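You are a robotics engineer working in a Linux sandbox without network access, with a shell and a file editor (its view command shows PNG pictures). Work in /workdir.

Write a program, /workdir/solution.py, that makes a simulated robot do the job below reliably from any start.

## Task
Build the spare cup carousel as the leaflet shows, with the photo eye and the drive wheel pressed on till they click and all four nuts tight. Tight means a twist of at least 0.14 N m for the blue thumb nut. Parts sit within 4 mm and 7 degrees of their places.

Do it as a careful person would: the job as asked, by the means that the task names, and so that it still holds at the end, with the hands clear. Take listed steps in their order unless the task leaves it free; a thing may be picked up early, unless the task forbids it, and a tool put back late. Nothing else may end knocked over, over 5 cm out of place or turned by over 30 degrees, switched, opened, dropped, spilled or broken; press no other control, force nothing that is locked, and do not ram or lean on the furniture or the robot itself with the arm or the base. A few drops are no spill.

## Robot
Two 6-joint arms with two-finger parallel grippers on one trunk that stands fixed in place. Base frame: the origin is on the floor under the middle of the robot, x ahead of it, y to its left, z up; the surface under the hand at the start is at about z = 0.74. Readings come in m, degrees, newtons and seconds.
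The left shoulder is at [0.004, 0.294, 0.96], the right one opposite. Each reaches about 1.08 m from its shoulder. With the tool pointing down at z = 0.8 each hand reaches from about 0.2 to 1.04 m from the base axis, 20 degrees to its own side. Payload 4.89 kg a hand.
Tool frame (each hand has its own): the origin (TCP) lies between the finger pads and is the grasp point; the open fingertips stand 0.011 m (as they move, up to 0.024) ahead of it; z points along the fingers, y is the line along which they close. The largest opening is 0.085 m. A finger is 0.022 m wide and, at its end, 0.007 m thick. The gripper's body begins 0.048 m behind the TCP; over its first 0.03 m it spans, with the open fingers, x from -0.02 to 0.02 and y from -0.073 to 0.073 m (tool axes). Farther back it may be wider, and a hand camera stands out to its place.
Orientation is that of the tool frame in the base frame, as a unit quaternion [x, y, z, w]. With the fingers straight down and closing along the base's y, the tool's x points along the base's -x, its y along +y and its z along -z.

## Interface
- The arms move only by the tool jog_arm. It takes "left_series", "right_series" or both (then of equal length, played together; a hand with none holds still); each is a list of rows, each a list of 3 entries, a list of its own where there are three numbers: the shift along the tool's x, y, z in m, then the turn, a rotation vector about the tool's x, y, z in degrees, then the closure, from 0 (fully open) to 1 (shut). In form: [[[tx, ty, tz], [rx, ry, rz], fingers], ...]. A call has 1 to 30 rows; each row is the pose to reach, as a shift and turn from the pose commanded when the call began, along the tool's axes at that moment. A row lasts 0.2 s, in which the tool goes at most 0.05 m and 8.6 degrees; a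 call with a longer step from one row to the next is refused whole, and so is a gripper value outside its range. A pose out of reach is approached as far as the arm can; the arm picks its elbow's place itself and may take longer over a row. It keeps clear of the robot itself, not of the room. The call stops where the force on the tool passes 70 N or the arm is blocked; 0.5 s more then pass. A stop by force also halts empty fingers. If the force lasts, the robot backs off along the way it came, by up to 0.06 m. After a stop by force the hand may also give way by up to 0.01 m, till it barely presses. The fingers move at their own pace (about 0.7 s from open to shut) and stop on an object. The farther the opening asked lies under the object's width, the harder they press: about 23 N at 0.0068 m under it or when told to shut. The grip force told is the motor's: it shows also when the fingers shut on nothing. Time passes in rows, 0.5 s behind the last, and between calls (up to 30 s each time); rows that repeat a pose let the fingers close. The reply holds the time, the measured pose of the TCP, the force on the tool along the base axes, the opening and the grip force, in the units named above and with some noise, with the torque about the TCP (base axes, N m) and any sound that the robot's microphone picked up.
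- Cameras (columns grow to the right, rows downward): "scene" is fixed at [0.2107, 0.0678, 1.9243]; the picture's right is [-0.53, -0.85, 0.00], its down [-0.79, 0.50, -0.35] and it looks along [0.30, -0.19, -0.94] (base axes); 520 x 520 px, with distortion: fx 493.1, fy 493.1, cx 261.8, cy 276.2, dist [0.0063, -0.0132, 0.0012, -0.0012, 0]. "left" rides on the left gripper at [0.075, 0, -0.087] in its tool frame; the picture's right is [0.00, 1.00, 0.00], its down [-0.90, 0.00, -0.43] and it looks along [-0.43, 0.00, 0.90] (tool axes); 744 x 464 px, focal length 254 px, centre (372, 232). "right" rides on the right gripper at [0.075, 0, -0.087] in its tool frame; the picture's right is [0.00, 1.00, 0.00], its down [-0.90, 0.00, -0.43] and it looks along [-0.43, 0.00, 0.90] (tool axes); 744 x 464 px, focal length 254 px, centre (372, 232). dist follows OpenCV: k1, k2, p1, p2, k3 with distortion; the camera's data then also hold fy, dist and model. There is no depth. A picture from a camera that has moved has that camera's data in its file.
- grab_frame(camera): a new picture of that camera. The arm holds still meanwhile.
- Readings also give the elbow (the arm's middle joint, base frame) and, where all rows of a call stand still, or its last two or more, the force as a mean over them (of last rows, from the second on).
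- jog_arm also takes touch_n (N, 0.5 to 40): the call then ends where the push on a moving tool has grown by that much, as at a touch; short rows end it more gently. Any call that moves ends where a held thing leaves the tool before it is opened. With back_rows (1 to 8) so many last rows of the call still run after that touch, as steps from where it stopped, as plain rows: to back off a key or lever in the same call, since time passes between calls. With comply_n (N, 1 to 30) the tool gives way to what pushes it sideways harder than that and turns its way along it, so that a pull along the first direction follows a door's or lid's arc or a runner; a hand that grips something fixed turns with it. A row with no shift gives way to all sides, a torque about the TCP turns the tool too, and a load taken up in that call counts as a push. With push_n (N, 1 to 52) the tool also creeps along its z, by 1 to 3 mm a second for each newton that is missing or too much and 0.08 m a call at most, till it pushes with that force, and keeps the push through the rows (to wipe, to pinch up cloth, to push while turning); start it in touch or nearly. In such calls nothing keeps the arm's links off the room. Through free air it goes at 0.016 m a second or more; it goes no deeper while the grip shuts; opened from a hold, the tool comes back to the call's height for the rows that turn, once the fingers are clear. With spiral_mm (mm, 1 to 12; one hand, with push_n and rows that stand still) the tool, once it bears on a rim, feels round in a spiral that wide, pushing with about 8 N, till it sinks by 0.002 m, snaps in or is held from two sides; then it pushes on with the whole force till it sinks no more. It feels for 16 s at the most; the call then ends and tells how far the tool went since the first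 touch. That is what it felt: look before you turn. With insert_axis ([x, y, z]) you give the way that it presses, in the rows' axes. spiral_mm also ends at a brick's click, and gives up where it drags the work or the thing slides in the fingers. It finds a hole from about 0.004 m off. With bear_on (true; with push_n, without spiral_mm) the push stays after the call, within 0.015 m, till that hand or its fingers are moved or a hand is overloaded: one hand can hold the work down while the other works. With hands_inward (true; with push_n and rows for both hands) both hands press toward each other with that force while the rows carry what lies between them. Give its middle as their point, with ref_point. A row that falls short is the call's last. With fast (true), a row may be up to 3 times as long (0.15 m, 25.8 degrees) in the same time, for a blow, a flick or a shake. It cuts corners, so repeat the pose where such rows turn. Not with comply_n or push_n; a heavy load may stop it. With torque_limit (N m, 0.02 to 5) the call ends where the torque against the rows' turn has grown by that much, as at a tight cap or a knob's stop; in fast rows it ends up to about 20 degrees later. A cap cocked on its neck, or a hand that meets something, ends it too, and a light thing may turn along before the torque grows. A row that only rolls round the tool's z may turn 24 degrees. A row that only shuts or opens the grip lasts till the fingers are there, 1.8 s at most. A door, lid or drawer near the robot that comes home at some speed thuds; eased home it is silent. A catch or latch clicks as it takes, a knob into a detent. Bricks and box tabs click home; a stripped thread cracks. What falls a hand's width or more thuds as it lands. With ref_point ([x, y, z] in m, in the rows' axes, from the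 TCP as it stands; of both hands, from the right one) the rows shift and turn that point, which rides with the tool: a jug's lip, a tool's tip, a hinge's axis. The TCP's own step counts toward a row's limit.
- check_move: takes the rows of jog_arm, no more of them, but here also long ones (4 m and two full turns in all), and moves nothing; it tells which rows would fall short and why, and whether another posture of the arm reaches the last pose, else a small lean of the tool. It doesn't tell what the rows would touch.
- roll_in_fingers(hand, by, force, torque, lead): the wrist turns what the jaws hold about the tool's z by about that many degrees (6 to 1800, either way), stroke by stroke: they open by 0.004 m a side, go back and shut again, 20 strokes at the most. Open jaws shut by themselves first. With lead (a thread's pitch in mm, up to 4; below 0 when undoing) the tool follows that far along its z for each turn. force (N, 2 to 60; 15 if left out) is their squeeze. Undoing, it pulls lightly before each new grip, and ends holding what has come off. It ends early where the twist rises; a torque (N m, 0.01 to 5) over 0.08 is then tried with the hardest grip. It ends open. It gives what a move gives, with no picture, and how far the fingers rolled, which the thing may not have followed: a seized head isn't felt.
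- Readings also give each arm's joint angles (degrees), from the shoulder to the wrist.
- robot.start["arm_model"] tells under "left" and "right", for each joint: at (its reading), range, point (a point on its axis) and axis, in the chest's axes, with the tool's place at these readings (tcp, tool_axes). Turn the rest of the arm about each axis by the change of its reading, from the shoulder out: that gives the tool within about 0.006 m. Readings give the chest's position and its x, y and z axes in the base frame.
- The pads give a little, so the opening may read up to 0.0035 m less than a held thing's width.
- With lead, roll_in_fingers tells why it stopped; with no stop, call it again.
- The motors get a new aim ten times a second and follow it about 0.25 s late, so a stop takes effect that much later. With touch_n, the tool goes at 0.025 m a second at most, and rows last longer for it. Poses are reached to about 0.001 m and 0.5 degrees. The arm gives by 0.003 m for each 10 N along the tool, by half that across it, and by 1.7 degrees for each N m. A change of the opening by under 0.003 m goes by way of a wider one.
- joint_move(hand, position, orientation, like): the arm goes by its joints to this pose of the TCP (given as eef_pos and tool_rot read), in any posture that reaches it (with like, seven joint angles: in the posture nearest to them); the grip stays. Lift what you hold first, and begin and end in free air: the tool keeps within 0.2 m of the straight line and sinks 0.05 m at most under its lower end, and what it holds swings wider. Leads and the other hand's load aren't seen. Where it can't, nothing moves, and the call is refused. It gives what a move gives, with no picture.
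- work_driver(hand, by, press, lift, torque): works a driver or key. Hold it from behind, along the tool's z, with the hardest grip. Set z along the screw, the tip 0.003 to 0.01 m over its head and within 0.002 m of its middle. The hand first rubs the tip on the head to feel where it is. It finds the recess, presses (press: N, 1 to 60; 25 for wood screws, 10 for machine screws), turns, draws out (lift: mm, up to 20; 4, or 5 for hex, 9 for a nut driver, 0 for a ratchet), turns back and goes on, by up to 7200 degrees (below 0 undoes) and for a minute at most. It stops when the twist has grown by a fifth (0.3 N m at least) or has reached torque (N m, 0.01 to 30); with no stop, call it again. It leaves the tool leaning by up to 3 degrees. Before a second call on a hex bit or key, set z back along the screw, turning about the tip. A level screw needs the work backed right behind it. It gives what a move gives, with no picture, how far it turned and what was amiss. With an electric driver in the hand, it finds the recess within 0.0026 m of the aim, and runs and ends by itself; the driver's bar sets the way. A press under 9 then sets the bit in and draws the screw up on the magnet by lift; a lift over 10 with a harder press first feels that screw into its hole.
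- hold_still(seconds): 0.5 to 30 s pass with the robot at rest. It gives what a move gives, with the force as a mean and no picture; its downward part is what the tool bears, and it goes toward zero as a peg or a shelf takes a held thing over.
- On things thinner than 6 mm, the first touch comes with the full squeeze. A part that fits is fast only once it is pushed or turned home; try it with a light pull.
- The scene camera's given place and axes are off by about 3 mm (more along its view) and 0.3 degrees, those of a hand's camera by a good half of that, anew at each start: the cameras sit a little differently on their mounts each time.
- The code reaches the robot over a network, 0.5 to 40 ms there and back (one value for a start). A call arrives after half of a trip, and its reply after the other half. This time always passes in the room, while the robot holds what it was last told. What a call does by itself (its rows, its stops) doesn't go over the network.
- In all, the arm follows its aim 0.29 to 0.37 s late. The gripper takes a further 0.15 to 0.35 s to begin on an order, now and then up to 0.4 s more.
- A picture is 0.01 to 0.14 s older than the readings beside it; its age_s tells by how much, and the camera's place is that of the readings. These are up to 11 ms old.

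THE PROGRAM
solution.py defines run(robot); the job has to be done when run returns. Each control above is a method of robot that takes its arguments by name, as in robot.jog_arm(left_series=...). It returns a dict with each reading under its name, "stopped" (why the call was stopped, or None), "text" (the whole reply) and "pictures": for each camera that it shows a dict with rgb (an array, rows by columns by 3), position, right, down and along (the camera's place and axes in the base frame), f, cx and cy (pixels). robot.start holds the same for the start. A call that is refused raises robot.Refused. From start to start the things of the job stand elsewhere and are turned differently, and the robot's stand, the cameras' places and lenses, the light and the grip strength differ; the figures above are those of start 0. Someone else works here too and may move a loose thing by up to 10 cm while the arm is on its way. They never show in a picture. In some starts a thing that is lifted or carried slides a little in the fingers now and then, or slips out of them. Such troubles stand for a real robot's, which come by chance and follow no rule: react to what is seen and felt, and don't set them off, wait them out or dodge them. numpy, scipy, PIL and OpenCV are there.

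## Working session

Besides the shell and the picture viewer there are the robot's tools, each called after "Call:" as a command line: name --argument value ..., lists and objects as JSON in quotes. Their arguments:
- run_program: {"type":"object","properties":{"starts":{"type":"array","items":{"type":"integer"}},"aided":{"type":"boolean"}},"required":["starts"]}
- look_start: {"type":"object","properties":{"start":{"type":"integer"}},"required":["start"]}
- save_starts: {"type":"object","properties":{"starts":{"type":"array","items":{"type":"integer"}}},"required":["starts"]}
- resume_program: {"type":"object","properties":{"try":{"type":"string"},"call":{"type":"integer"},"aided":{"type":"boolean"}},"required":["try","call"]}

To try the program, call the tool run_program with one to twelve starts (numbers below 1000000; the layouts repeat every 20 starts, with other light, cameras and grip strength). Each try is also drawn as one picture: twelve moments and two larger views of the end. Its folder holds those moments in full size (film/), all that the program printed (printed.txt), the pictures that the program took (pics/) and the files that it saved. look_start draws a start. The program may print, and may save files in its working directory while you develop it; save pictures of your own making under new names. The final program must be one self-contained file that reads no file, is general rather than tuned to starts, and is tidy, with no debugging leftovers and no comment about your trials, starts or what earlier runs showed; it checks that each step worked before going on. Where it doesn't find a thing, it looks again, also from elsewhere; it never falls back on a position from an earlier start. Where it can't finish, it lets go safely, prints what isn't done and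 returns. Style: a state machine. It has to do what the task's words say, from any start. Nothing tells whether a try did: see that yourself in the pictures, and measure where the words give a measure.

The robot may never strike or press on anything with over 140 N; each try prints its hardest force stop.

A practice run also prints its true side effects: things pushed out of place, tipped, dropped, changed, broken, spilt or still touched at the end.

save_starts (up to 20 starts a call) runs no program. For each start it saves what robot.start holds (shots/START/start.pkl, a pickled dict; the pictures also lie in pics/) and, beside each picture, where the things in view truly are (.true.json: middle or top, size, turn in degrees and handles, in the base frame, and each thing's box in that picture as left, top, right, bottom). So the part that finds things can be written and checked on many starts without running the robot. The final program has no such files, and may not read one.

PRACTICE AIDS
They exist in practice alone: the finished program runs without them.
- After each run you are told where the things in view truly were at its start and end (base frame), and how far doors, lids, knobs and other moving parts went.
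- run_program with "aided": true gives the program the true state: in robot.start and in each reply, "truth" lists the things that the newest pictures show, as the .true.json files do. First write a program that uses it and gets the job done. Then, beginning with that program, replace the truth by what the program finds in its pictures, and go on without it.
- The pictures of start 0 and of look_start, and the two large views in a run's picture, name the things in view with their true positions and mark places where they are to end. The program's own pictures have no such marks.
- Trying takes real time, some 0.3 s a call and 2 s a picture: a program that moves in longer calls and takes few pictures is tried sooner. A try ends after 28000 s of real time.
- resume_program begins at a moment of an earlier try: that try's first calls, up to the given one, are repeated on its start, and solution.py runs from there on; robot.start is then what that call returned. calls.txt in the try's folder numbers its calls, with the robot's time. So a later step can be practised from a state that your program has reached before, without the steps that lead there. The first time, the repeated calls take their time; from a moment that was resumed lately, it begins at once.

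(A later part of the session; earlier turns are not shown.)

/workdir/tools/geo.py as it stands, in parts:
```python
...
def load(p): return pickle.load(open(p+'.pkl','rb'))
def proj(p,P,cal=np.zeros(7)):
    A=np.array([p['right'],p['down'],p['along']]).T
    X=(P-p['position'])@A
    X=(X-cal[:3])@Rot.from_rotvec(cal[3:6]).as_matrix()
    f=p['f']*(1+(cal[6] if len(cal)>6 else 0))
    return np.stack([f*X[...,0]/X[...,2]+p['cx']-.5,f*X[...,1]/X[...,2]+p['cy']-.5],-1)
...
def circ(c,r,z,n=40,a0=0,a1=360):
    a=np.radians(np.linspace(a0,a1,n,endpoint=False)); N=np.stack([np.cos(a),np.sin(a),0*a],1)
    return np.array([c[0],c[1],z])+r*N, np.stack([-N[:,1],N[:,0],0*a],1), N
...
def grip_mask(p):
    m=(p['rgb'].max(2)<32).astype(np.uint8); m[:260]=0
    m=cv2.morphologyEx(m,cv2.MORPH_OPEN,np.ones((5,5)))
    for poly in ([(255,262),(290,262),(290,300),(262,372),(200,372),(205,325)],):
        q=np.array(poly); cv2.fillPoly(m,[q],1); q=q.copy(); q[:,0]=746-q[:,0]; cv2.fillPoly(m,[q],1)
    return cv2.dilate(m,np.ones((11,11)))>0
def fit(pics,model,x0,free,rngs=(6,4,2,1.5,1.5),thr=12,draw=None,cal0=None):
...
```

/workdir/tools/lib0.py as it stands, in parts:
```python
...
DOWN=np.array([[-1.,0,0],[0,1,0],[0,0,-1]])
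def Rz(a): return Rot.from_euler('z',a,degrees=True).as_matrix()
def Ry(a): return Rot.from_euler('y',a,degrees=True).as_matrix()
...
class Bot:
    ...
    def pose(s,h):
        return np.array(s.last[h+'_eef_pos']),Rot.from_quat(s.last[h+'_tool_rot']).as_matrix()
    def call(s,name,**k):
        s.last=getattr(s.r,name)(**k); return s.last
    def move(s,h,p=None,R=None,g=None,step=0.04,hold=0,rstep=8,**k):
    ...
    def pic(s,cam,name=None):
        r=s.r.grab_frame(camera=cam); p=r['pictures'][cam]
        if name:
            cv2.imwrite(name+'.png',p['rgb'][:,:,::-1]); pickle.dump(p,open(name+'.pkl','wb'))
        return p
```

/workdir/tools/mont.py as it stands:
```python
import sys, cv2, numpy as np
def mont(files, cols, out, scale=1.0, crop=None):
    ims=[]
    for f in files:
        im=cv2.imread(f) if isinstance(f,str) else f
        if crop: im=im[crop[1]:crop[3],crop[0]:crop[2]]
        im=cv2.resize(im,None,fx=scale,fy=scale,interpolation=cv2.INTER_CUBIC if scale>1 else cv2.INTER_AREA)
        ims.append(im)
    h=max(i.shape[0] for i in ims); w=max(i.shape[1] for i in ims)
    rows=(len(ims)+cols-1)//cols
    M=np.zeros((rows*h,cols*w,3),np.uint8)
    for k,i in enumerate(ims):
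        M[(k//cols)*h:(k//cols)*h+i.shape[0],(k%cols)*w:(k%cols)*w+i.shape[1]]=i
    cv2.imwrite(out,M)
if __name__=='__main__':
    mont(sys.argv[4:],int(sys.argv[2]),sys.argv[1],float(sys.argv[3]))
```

View /workdir/view/a.png

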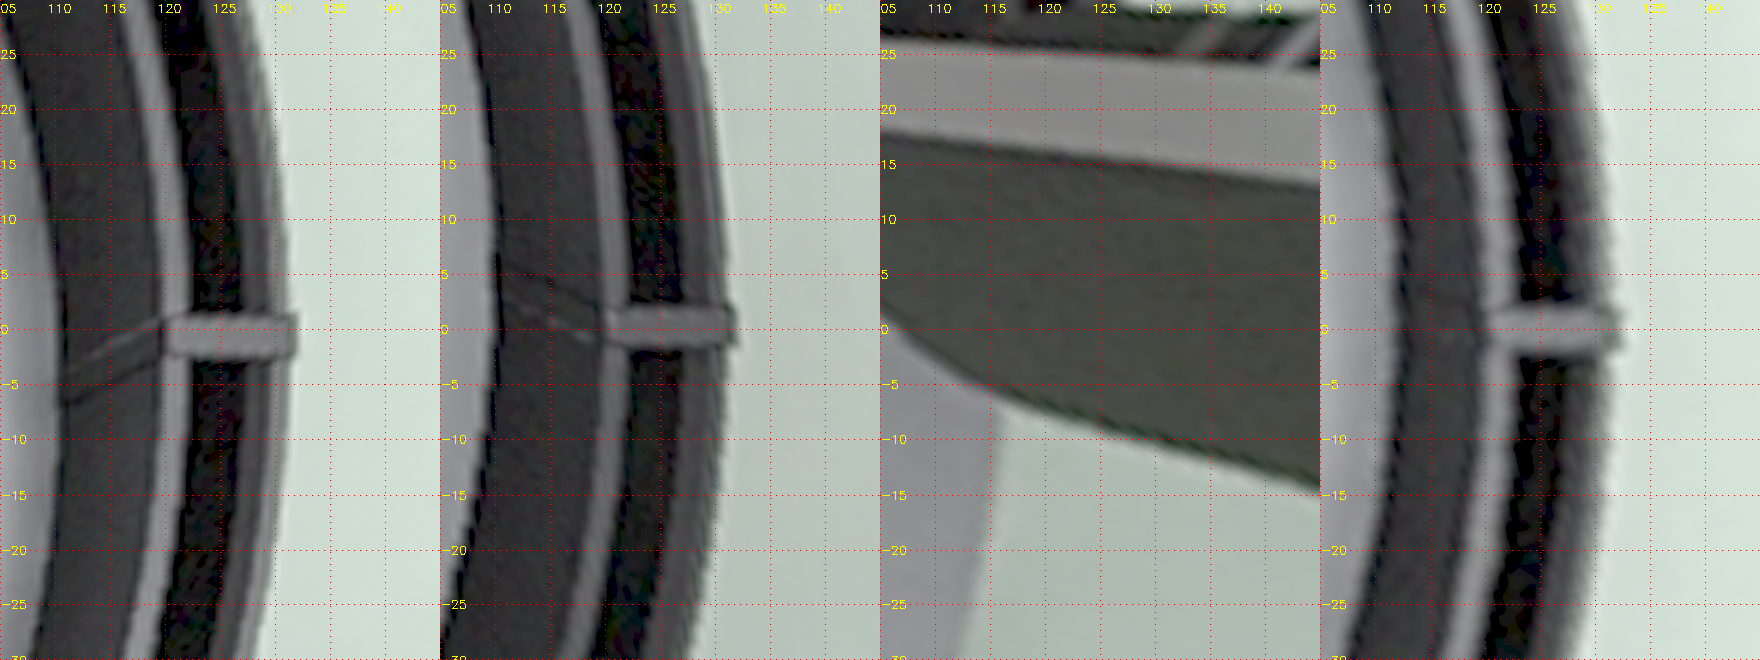

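```bash
cd /workdir; cat > /tmp/m4.py <<'E'
import sys; sys.path.insert(0,'tools'); sys.path.insert(0,'/tmp')
from geo import *
import m2
D='runs/004_start0/'
xb=pickle.load(open('/tmp/x1.pkl','rb'))
def model(x,p):
    out=[]
    for k in range(6):
        a=x['yaw']+k*np.pi/3; c=np.array([x['x']+x['R']*np.cos(a),x['y']+x['R']*np.sin(a)])
        out.append(circ(c,x['ro'],x['z'],30)+(-1,))
    return out
pics=[load(D+n) for n in ['eye_a','bear_a','motor_a','wheel_a','ring_a','pane_a','pane_top','pane_b']]
x={k:v for k,v in xb.items() if k[0]!='c'}
x=fit(pics,model,x,[f'c{k}' for k in range(6)],rngs=(6,4,3,2,1.5),thr=25)
cal=np.array([x[f'c{k}'] for k in range(7)]); m2.cal=cal; pickle.dump(cal,open('/tmp/calr.pkl','wb'))
pics=[load(D+n) for n in ['ring_a','pane_a','pane_top','pane_b']]
sat=lambda p:p['rgb'][...,1].astype(np.float32)-0.5*p['rgb'][...,0]-0.5*p['rgb'][...,2]
def ring(x,p):
    c=[x['x'],x['y']]
    P,T,N=circ(c,x['R'],x['z'],60); out=[(P,T,N,1,sat,((p['position']-P)*N).sum(1)<-0.01)]
    P,T,N=circ(c,x['rh'],x['z'],30); out+=[(P,T,N,0,None)]
    for k in range(4):
        a=x['sy']+np.pi/4+k*np.pi/2
        out.append(circ([c[0]+x['rs']*np.cos(a),c[1]+x['rs']*np.sin(a)],x['sr'],x['z'],12)+(1,))
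    return out
x=dict(x=0.774,y=-0.208,sy=np.radians(85),R=0.059,z=0.752,rh=0.022,rs=0.046,sr=0.0035)
x=fit(pics,ring,x,list(x),rngs=(4,3,2,1.5),cal0=cal,thr=6); print(np.degrees(x['sy']))
pics=[load(D+n) for n in ['pane_a','pane_top','pane_b']]
def pane(x,p):
    out=[]
    for k in range(3):
        c=[x[f'x{k}'],x[f'y{k}']+x['R']]
        out.append(circ(c,x['R']+x['t'],x['z'],30,-115,-65)+(-1,))
        out.append(circ(c,x['R']-x['t'],x['z'],30,-115,-65)+(1,))
        for s in(-1,1):
            a=-np.pi/2+s*x['h']; r=np.array([np.cos(a),np.sin(a),0]); t=np.array([-r[1],r[0],0])*s
            P=np.array([c[0],c[1],x['z']])+np.linspace(-0.001,0.001,3)[:,None]*r+x['R']*r
            out.append((P,np.tile(r,(3,1)),np.tile(t,(3,1)),1,sat))
    return out
x=dict(R=0.126,t=0.002,z=0.905,h=np.radians(28.5))
for k in range(3): x[f'x{k}']=0.745; x[f'y{k}']=-0.382-0.036*k-0.0075
x=fit(pics,pane,x,list(x),rngs=(3,2,1.5),cal0=cal,thr=4); print(np.degrees(x['h']))
o=m2.ortho
ims=[o(load(D+'eye_a'),[0.558,-0.343,0.753],[0,1,0],[1,0,0],(-0.02,0.02),(-0.02,0.02),s=11000,gam=1),
o(load(D+'bear_a'),[0.528,-0.231,0.754],[0,1,0],[1,0,0],(-0.0275,0.0275),(-0.0275,0.0275),s=8000,gam=1),
o(load(D+'wheel_a'),[0.67,-0.319,0.754],[0,1,0],[1,0,0],(-0.0275,0.0275),(-0.0275,0.0275),s=8000,gam=1),
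o(load(D+'rack_side'),[0.665,-0.551,0.754],[0,1,0],[1,0,0],(-0.02,0.02),(-0.02,0.02),s=11000,gam=1),
o(load(D+'motor_a'),[0.473,-0.07,0.760],[np.cos(1.745),np.sin(1.745),0],[np.sin(1.745),-np.cos(1.745),0],(-0.0366,0.0366),(-0.0366,0.0366),s=6000,gam=0.7),
o(load(D+'base_b'),[0.473,-0.07,0.760],[np.cos(1.745),np.sin(1.745),0],[np.sin(1.745),-np.cos(1.745),0],(-0.0366,0.0366),(-0.0366,0.0366),s=6000,gam=0.7),
o(load(D+'motor_a'),[0.524,-0.17,0.74],[0.87,-0.49,0],[0,0,1],(-0.0275,0.0275),(-0.012,0.05),s=7000,gam=1),
o(load(D+'rack_side'),[0.77,-0.52,0.74],[0.45,0.89,0],[0,0,1],(-0.0275,0.0275),(-0.012,0.05),s=7000,gam=1),
]
from mont import mont
mont(ims,4,'view/a.png')
E
python3 /tmp/m4.py
```

```text
n 606 mad 0.266 c0=0.22±0.05 c1=0.22±0.06 c2=-2.88±0.05 c3=2.50±0.17 c4=1.48±0.14 c5=1.00±0.14
n 338 mad 0.232 x=774.04±0.04 y=-208.72±0.04 sy=1484.29±0.98 R=58.91±0.13 z=752.59±0.09 rh=22.34±0.04 rs=45.91±0.05 sr=3.43±0.03
85.04337671806739
n 548 mad 0.304 R=125.73±0.49 t=1.76±0.01 z=908.81±0.09 h=495.37±1.98 x0=745.07±0.08 y0=-390.84±0.03 x1=745.04±0.07 y1=-425.91±0.03 x2=744.76±0.08 y2=-461.21±0.03
28.382567506229375
```

View /workdir/view/a.png

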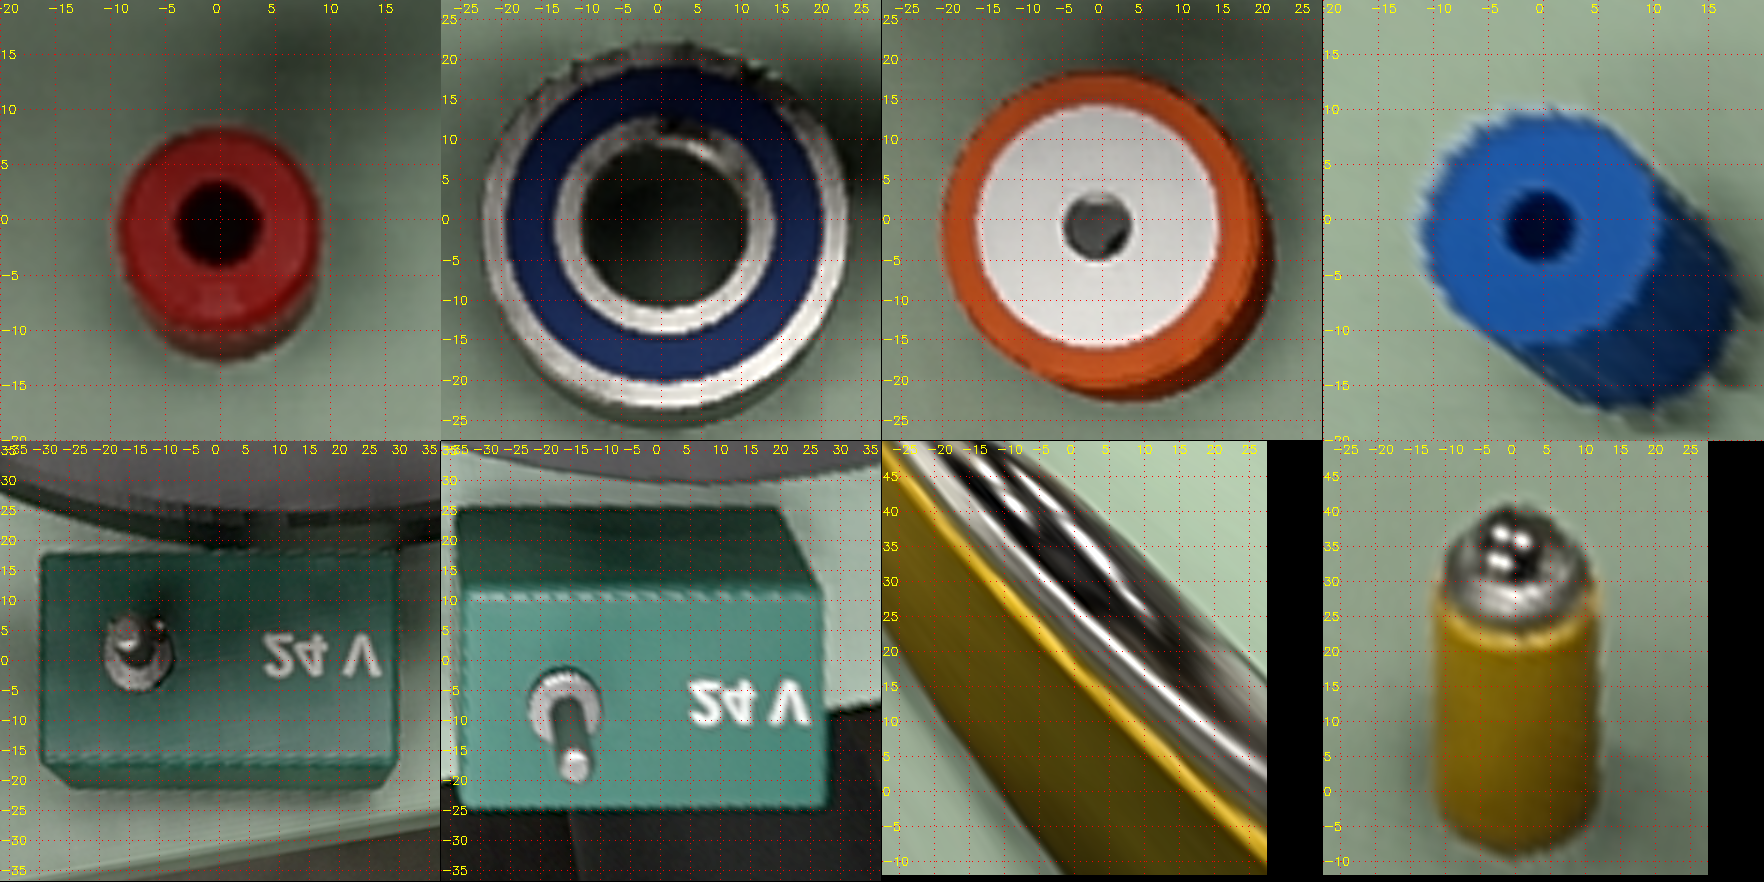

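```bash
cd /workdir; cat > tools/rv.sh <<'E'
#!/bin/bash
ls -d /workdir/runs/* | tail -${1:-1}
E
chmod +x tools/rv.sh; cat tools/lib0.py > solution.py; cat >> solution.py <<'E'
def run(robot):
    b=Bot(robot); L=[]
    def err(h,p,R):
        q,Q=b.pose(h); return np.round((q-p)*1000,1),np.round(Rot.from_matrix(Q@R.T).as_rotvec(degrees=True),2)
    c=np.array([0.645,-0.026,0])
    for h,park in(('left',[0.5,0.45,1.0]),('right',[0.5,-0.45,1.0])):
        for i,(dx,dy,z,yaw,tilt) in enumerate([(0.04,0,1.0,0,0),(0.05,0,0.89,0,0),(0,0.05,0.89,90,0),(0,0,0.93,0,0),(0,-0.05,0.89,-90,0),(0,0,0.89,0,20),(0.06,0,0.93,0,-25)]):
            p=c+[dx,dy,z]; R=Rz(yaw)@Ry(-tilt)@DOWN
            b.move(h,p,R,g=0); e=[err(h,p,R)]
            for k in range(2):
                b.call('hold_still',seconds=0.5); e.append(err(h,p,R))
            L.append((h,i,*[f'{a}{r}' for a,r in e]))
            b.pic(h,f'{h}{i}')
        if h=='left':
            b.move(h,[0.6,0.17,0.85],DOWN,hold=2)
            for g in (0.75,):
              pass
        else:
            b.move(h,[0.78,-0.2,0.95],DOWN,hold=2)
            b.move(h,[0.85,-0.3,0.95],DOWN,hold=2)
            for g in (0.3,0.5,0.75,1):
                b.move(h,[0.86,-0.3,0.772],DOWN,g=g,hold=6)
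                r=b.move(h,[0.86,-0.3,0.75],DOWN,step=0.001,touch_n=3)
                L.append((g,r['right_grip_width'],r['right_eef_pos'],r['right_ft_force'],r['stopped']))
                r=b.call('hold_still',seconds=0.5)
                L.append((r['right_eef_pos'],r['right_ft_force']))
            b.move(h,[0.86,-0.3,1.0],DOWN)
        b.move(h,park,DOWN)
    open('log.txt','w').write('\n'.join(' '.join(map(str,l)) for l in L))
E
```

```text
(no output)
```

Call:
run_program --starts '[0]'

```text
start 0: the program ran to its end; ended at 105 s after 74 calls; force stops 0; side effects: none; picture: runs/005_start0/film.png
truly, at the start (base frame, m): yellow ball roller middle [0.77, -0.52, 0.76], turned -32.0 degrees; yellow ball roller middle [0.543, -0.446, 0.76], turned -40.0 degrees; yellow ball roller middle [0.591, -0.407, 0.76], turned -104.0 degrees; yellow ball roller middle [0.486, -0.311, 0.76], turned 32.0 degrees; yellow ball roller middle [0.493, -0.46, 0.76], turned 49.0 degrees; yellow ball roller middle [0.6, -0.234, 0.76], turned -49.0 degrees; ball bearing middle [0.528, -0.231, 0.747], turned 123.0 degrees; green gear motor middle [0.473, -0.07, 0.757], turned 100.0 degrees; carousel deck middle [0.645, 0.361, 0.758], turned 133.0 degrees; hub ring middle [0.774, -0.208, 0.746], turned 85.0 degrees; curved drum pane middle [0.745, -0.382, 0.825], turned 0.0 degrees; curved drum pane middle [0.745, -0.418, 0.825], turned 0.0 degrees; curved drum pane middle [0.745, -0.454, 0.825], turned 0.0 degrees; red photo eye middle [0.558, -0.343, 0.747], turned 66.0 degrees; orange drive wheel middle [0.67, -0.319, 0.747], turned -106.0 degrees; blue thumb nut middle [0.665, -0.551, 0.747], turned 147.0 degrees
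truly, at the end (base frame, m): yellow ball roller middle [0.77, -0.52, 0.76], turned -32.0 degrees; yellow ball roller middle [0.543, -0.446, 0.76], turned -40.0 degrees; yellow ball roller middle [0.591, -0.407, 0.76], turned -104.0 degrees; yellow ball roller middle [0.486, -0.311, 0.76], turned 32.0 degrees; yellow ball roller middle [0.493, -0.46, 0.76], turned 49.0 degrees; yellow ball roller middle [0.6, -0.234, 0.76], turned -49.0 degrees; ball bearing middle [0.528, -0.231, 0.747], turned 123.0 degrees; green gear motor middle [0.473, -0.07, 0.757], turned 100.0 degrees; carousel deck middle [0.645, 0.361, 0.758], turned 133.0 degrees; hub ring middle [0.774, -0.208, 0.746], turned 85.0 degrees; curved drum pane middle [0.745, -0.382, 0.825], turned 0.0 degrees; curved drum pane middle [0.745, -0.418, 0.825], turned 0.0 degrees; curved drum pane middle [0.745, -0.454, 0.825], turned 0.0 degrees; red photo eye middle [0.558, -0.343, 0.747], turned 66.0 degrees; orange drive wheel middle [0.67, -0.319, 0.747], turned -106.0 degrees; blue thumb nut middle [0.665, -0.551, 0.747], turned 147.0 degrees
STOP stopped in row 16 (right hand): the force on the tool changed by as much as was asked; the commanded pose now lies on the row's line, as far along as the tool got
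STOP stopped in row 13 (right hand): the force on the tool changed by as much as was asked; the commanded pose now lies on the row's line, as far along as the tool got
STOP stopped in row 12 (right hand): the force on the tool changed by as much as was asked; the commanded pose now lies on the row's line, as far along as the tool got
STOP stopped in row 10 (right hand): the force on the tool changed by as much as was asked; the commanded pose now lies on the row's line, as far along as the tool got
```

```bash
cd /workdir; cat $(tools/rv.sh)/log.txt
```

```text
left 0 [1.7 0.5 0.1][0.11 0.11 0.  ] [1.6 0.9 0.4][0. 0. 0.] [1.6 0.9 0.3][0. 0. 0.]
left 1 [-0.5 -0.7 -0.6][0.   0.11 0.  ] [-0.5 -0.6 -0.6][0. 0. 0.] [-0.5 -0.6 -0.6][0. 0. 0.]
left 2 [-1.1  0.3  0.2][-0.   -0.16  0.  ] [-1.2  0.4  0.4][-0.   -0.16  0.  ] [-1.2  0.4  0.4][-0.   -0.16  0.  ]
left 3 [-0.3 -1.3  0.4][ 0.11 -0.11  0.11] [-0.4 -1.2  0.5][0.   0.   0.23] [-0.4 -1.2  0.5][0.   0.   0.23]
left 4 [-0.2  0.1 -0.7][ 0.   -0.16 -0.08] [-0.3  0.1 -0.6][-0.08 -0.08 -0.  ] [-0.3  0.1 -0.6][-0.08 -0.08 -0.  ]
left 5 [0.5 1.2 0.2][ 0.13  0.19 -0.09] [0.3 1.1 0.2][ 0.13  0.19 -0.09] [0.3 1.1 0.2][ 0.13  0.19 -0.09]
left 6 [ 1.8 -1.2  0. ][-0.16 -0.18 -0.2 ] [ 1.7 -1.2 -0.2][-0.05 -0.04 -0.22] [ 1.7 -1.2 -0.2][-0.05 -0.04 -0.22]
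right 0 [-1.7  1.4  0.9][-0.11  0.11  0.  ] [-1.7  0.9  1. ][0. 0. 0.] [-1.7  0.9  1. ][0. 0. 0.]
right 1 [-0.9 -2.2 -0.1][0.   0.11 0.  ] [-0.9 -2.1  0.1][0. 0. 0.] [-0.9 -2.1  0.1][0. 0. 0.]
right 2 [ 2.2  0.2 -0.2][-0.   -0.16 -0.16] [ 2.2  0.1 -0.3][-0.   -0.16 -0.16] [ 2.2  0.2 -0.3][-0.   -0.16 -0.16]
right 3 [ 1.1  0.9 -0.1][0.   0.11 0.34] [ 1.2  1.1 -0.5][0.   0.11 0.34] [ 1.2  1.1 -0.5][0.   0.11 0.34]
right 4 [-0.4  0.1 -0.4][0.32 0.16 0.08] [-0.4  0.2 -0.4][0.32 0.16 0.08] [-0.4  0.2 -0.4][0.32 0.16 0.08]
right 5 [-0.2 -0.8 -0.3][-0.32 -0.04 -0.17] [ 0.1 -1.  -0.2][-0.21 -0.15 -0.15] [ 0.1 -1.  -0.2][-0.21 -0.15 -0.15]
right 6 [-0.6 -0.5  0. ][-0.11 -0.04  0.02] [-0.6 -0.6 -0.3][-0.11  0.07  0.02] [-0.6 -0.6 -0.3][-0.11  0.07  0.02]
0.3 0.0595 [0.86, -0.2996, 0.7591] [-0.5, 0.0, 0.6] stopped in row 16 (right hand): the force on the tool changed by as much as was asked; the commanded pose now lies on the row's line, as far along as the tool got
[0.86, -0.2995, 0.7591] [0.9, -0.6, 0.7]
0.5 0.0426 [0.8603, -0.2997, 0.7624] [-0.5, -0.1, 0.4] stopped in row 13 (right hand): the force on the tool changed by as much as was asked; the commanded pose now lies on the row's line, as far along as the tool got
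[0.8603, -0.2997, 0.7624] [-0.1, -1.3, 1.3]
0.75 0.0211 [0.8596, -0.3004, 0.7642] [-0.2, -0.1, 0.1] stopped in row 12 (right hand): the force on the tool changed by as much as was asked; the commanded pose now lies on the row's line, as far along as the tool got
[0.8596, -0.3004, 0.7642] [0.2, -1.1, -0.4]
1 0.0004 [0.8599, -0.3002, 0.7637] [-0.6, -0.5, 1.4] stopped in row 10 (right hand): the force on the tool changed by as much as was asked; the commanded pose now lies on the row's line, as far along as the tool got
[0.8598, -0.3002, 0.7637] [0.2, -0.2, -0.4]
```

```bash
cd /workdir; cat > /tmp/m5.py <<'E'
import sys; sys.path.insert(0,'tools'); sys.path.insert(0,'/tmp')
from geo import *
D='runs/005_start0/'
def model(x,p):
    out=[]
    for k in range(6):
        a=x['yaw']+k*np.pi/3; c=np.array([x['x']+x['R']*np.cos(a),x['y']+x['R']*np.sin(a)])
        out.append(circ(c,x['ro'],x['z'],30)+(-1,))
    P,T,N=circ([x['x'],x['y']],x['Rp'],x['z']-x['dz'],120)
    out.append((P,T,N,1,None,((p['position']-P)*N).sum(1)<-0.01))
    return out
for h in('left','right'):
    pics=[load(D+h+str(i)) for i in range(7)]
    x=dict(x=0.645,y=-0.026,yaw=0,R=0.115,ro=0.0163,z=0.766,Rp=0.15,dz=0.016)
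    x=fit(pics,model,x,['x','y','yaw','z']+[f'c{k}' for k in range(6)],rngs=(6,4,3,2,1.5),thr=20)
    x=fit(pics,model,x,['x','y','yaw','z','R','ro','Rp','dz']+[f'c{k}' for k in range(7)],rngs=(1.5,),thr=20)
    for p in pics: fit([p],model,x,['x','y','z','yaw'],rngs=(1.5,),thr=20)
E
python3 /tmp/m5.py
```

```text
n 1677 mad 0.173 x=644.80±0.02 y=-26.37±0.02 yaw=0.22±0.39 z=765.97±0.07 c0=-1.15±0.07 c1=1.68±0.07 c2=0.34±0.06 c3=-4.57±0.22 c4=-0.34±0.24 c5=-0.67±0.37
n 1677 mad 0.119 x=644.81±0.02 y=-26.38±0.02 yaw=0.23±0.37 z=766.18±0.08 R=114.99±0.07 ro=16.42±0.01 Rp=149.92±0.08 dz=16.30±0.11 c0=-1.14±0.07 c1=1.69±0.08 c2=0.43±0.10 c3=-4.55±0.22 c4=-0.41±0.23 c5=-0.67±0.35 c6=-0.28±0.53
n 272 mad 0.084 x=644.91±0.03 y=-26.27±0.03 z=766.06±0.07 yaw=0.18±0.34
n 230 mad 0.112 x=644.87±0.03 y=-26.42±0.03 z=766.17±0.04 yaw=0.09±0.26
n 209 mad 0.094 x=644.73±0.03 y=-26.36±0.03 z=766.16±0.04 yaw=-0.25±0.31
n 292 mad 0.116 x=644.88±0.03 y=-26.36±0.03 z=766.14±0.05 yaw=0.07±0.32
n 207 mad 0.116 x=644.81±0.03 y=-26.30±0.03 z=766.31±0.04 yaw=0.61±0.32
n 230 mad 0.125 x=644.73±0.03 y=-26.46±0.03 z=766.12±0.04 yaw=0.50±0.29
n 240 mad 0.111 x=644.76±0.04 y=-26.45±0.03 z=766.40±0.06 yaw=0.29±0.40
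n 1682 mad 0.171 x=644.14±0.02 y=-25.23±0.02 yaw=3.70±0.40 z=765.76±0.07 c0=0.62±0.07 c1=-1.17±0.07 c2=-2.64±0.06 c3=-0.74±0.22 c4=3.75±0.24 c5=-2.07±0.38
n 1682 mad 0.135 x=644.13±0.02 y=-25.23±0.02 yaw=3.55±0.38 z=765.84±0.08 R=114.59±0.07 ro=16.31±0.01 Rp=149.42±0.08 dz=16.29±0.11 c0=0.62±0.07 c1=-1.44±0.08 c2=-2.60±0.10 c3=-0.88±0.22 c4=3.69±0.24 c5=-1.93±0.36 c6=4.23±0.56
n 285 mad 0.092 x=644.09±0.03 y=-25.37±0.03 z=765.76±0.07 yaw=3.40±0.36
n 230 mad 0.113 x=644.14±0.03 y=-25.23±0.03 z=765.79±0.04 yaw=3.33±0.27
n 216 mad 0.12 x=643.99±0.03 y=-25.10±0.03 z=765.98±0.04 yaw=3.21±0.31
n 290 mad 0.108 x=644.02±0.03 y=-25.20±0.03 z=765.64±0.05 yaw=3.52±0.31
n 210 mad 0.118 x=644.25±0.03 y=-25.08±0.03 z=765.92±0.04 yaw=3.47±0.30
n 232 mad 0.12 x=644.22±0.03 y=-25.34±0.03 z=765.81±0.04 yaw=3.61±0.27
n 220 mad 0.092 x=644.27±0.04 y=-25.30±0.04 z=765.98±0.07 yaw=3.30±0.41
```

```bash
cd /workdir; cat > /tmp/m6.py <<'E'
import sys,json; sys.path.insert(0,'tools')
from geo import *
from mont import mont
ims=[]
for s in range(20):
    d=pickle.load(open(f'shots/{s}/start.pkl','rb'))
    T=[t for c in ['scene','left','right'] for t in json.load(open(f'shots/{s}/pics/000_{c}.true.json'))['things'] if 'pane' in t['name']]
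    bx=T[0]['centre'][0]-0.1; by=max(t['centre'][1] for t in T)+0.356
    X,Y=np.meshgrid(np.arange(bx+0.42,bx-0.28,-0.003),np.arange(by+0.7,by-0.7,-0.003),indexing='ij')
    P=np.stack([X,Y,0*X+0.745],-1); out=np.zeros(X.shape+(3,),np.uint8); best=np.full(X.shape,9.)
    for c in('scene','left','right'):
        p=d['pictures'][c]; uv=proj(p,P).astype(np.float32); H,W=p['rgb'].shape[:2]
        im=cv2.remap(p['rgb'][:,:,::-1],uv[...,0],uv[...,1],cv2.INTER_LINEAR)
        m=np.full((H,W),255,np.uint8)
        if c!='scene': m[grip_mask(p)]=0
        ok=(cv2.remap(m,uv[...,0],uv[...,1],cv2.INTER_NEAREST)>0)&((P-p['position'])@p['along']>0)
        dist=np.linalg.norm(P-p['position'],axis=-1)+(c=='scene'); u=ok&(dist<best); out[u]=im[u]; best[u]=dist[u]
    cv2.putText(out,f'{s} {bx:.3f} {by:.3f}',(3,228),0,0.5,(0,255,255)); ims.append(out)
mont(ims,4,'view/a.png')
E
python3 /tmp/m6.py
```

```text
(no output)
```

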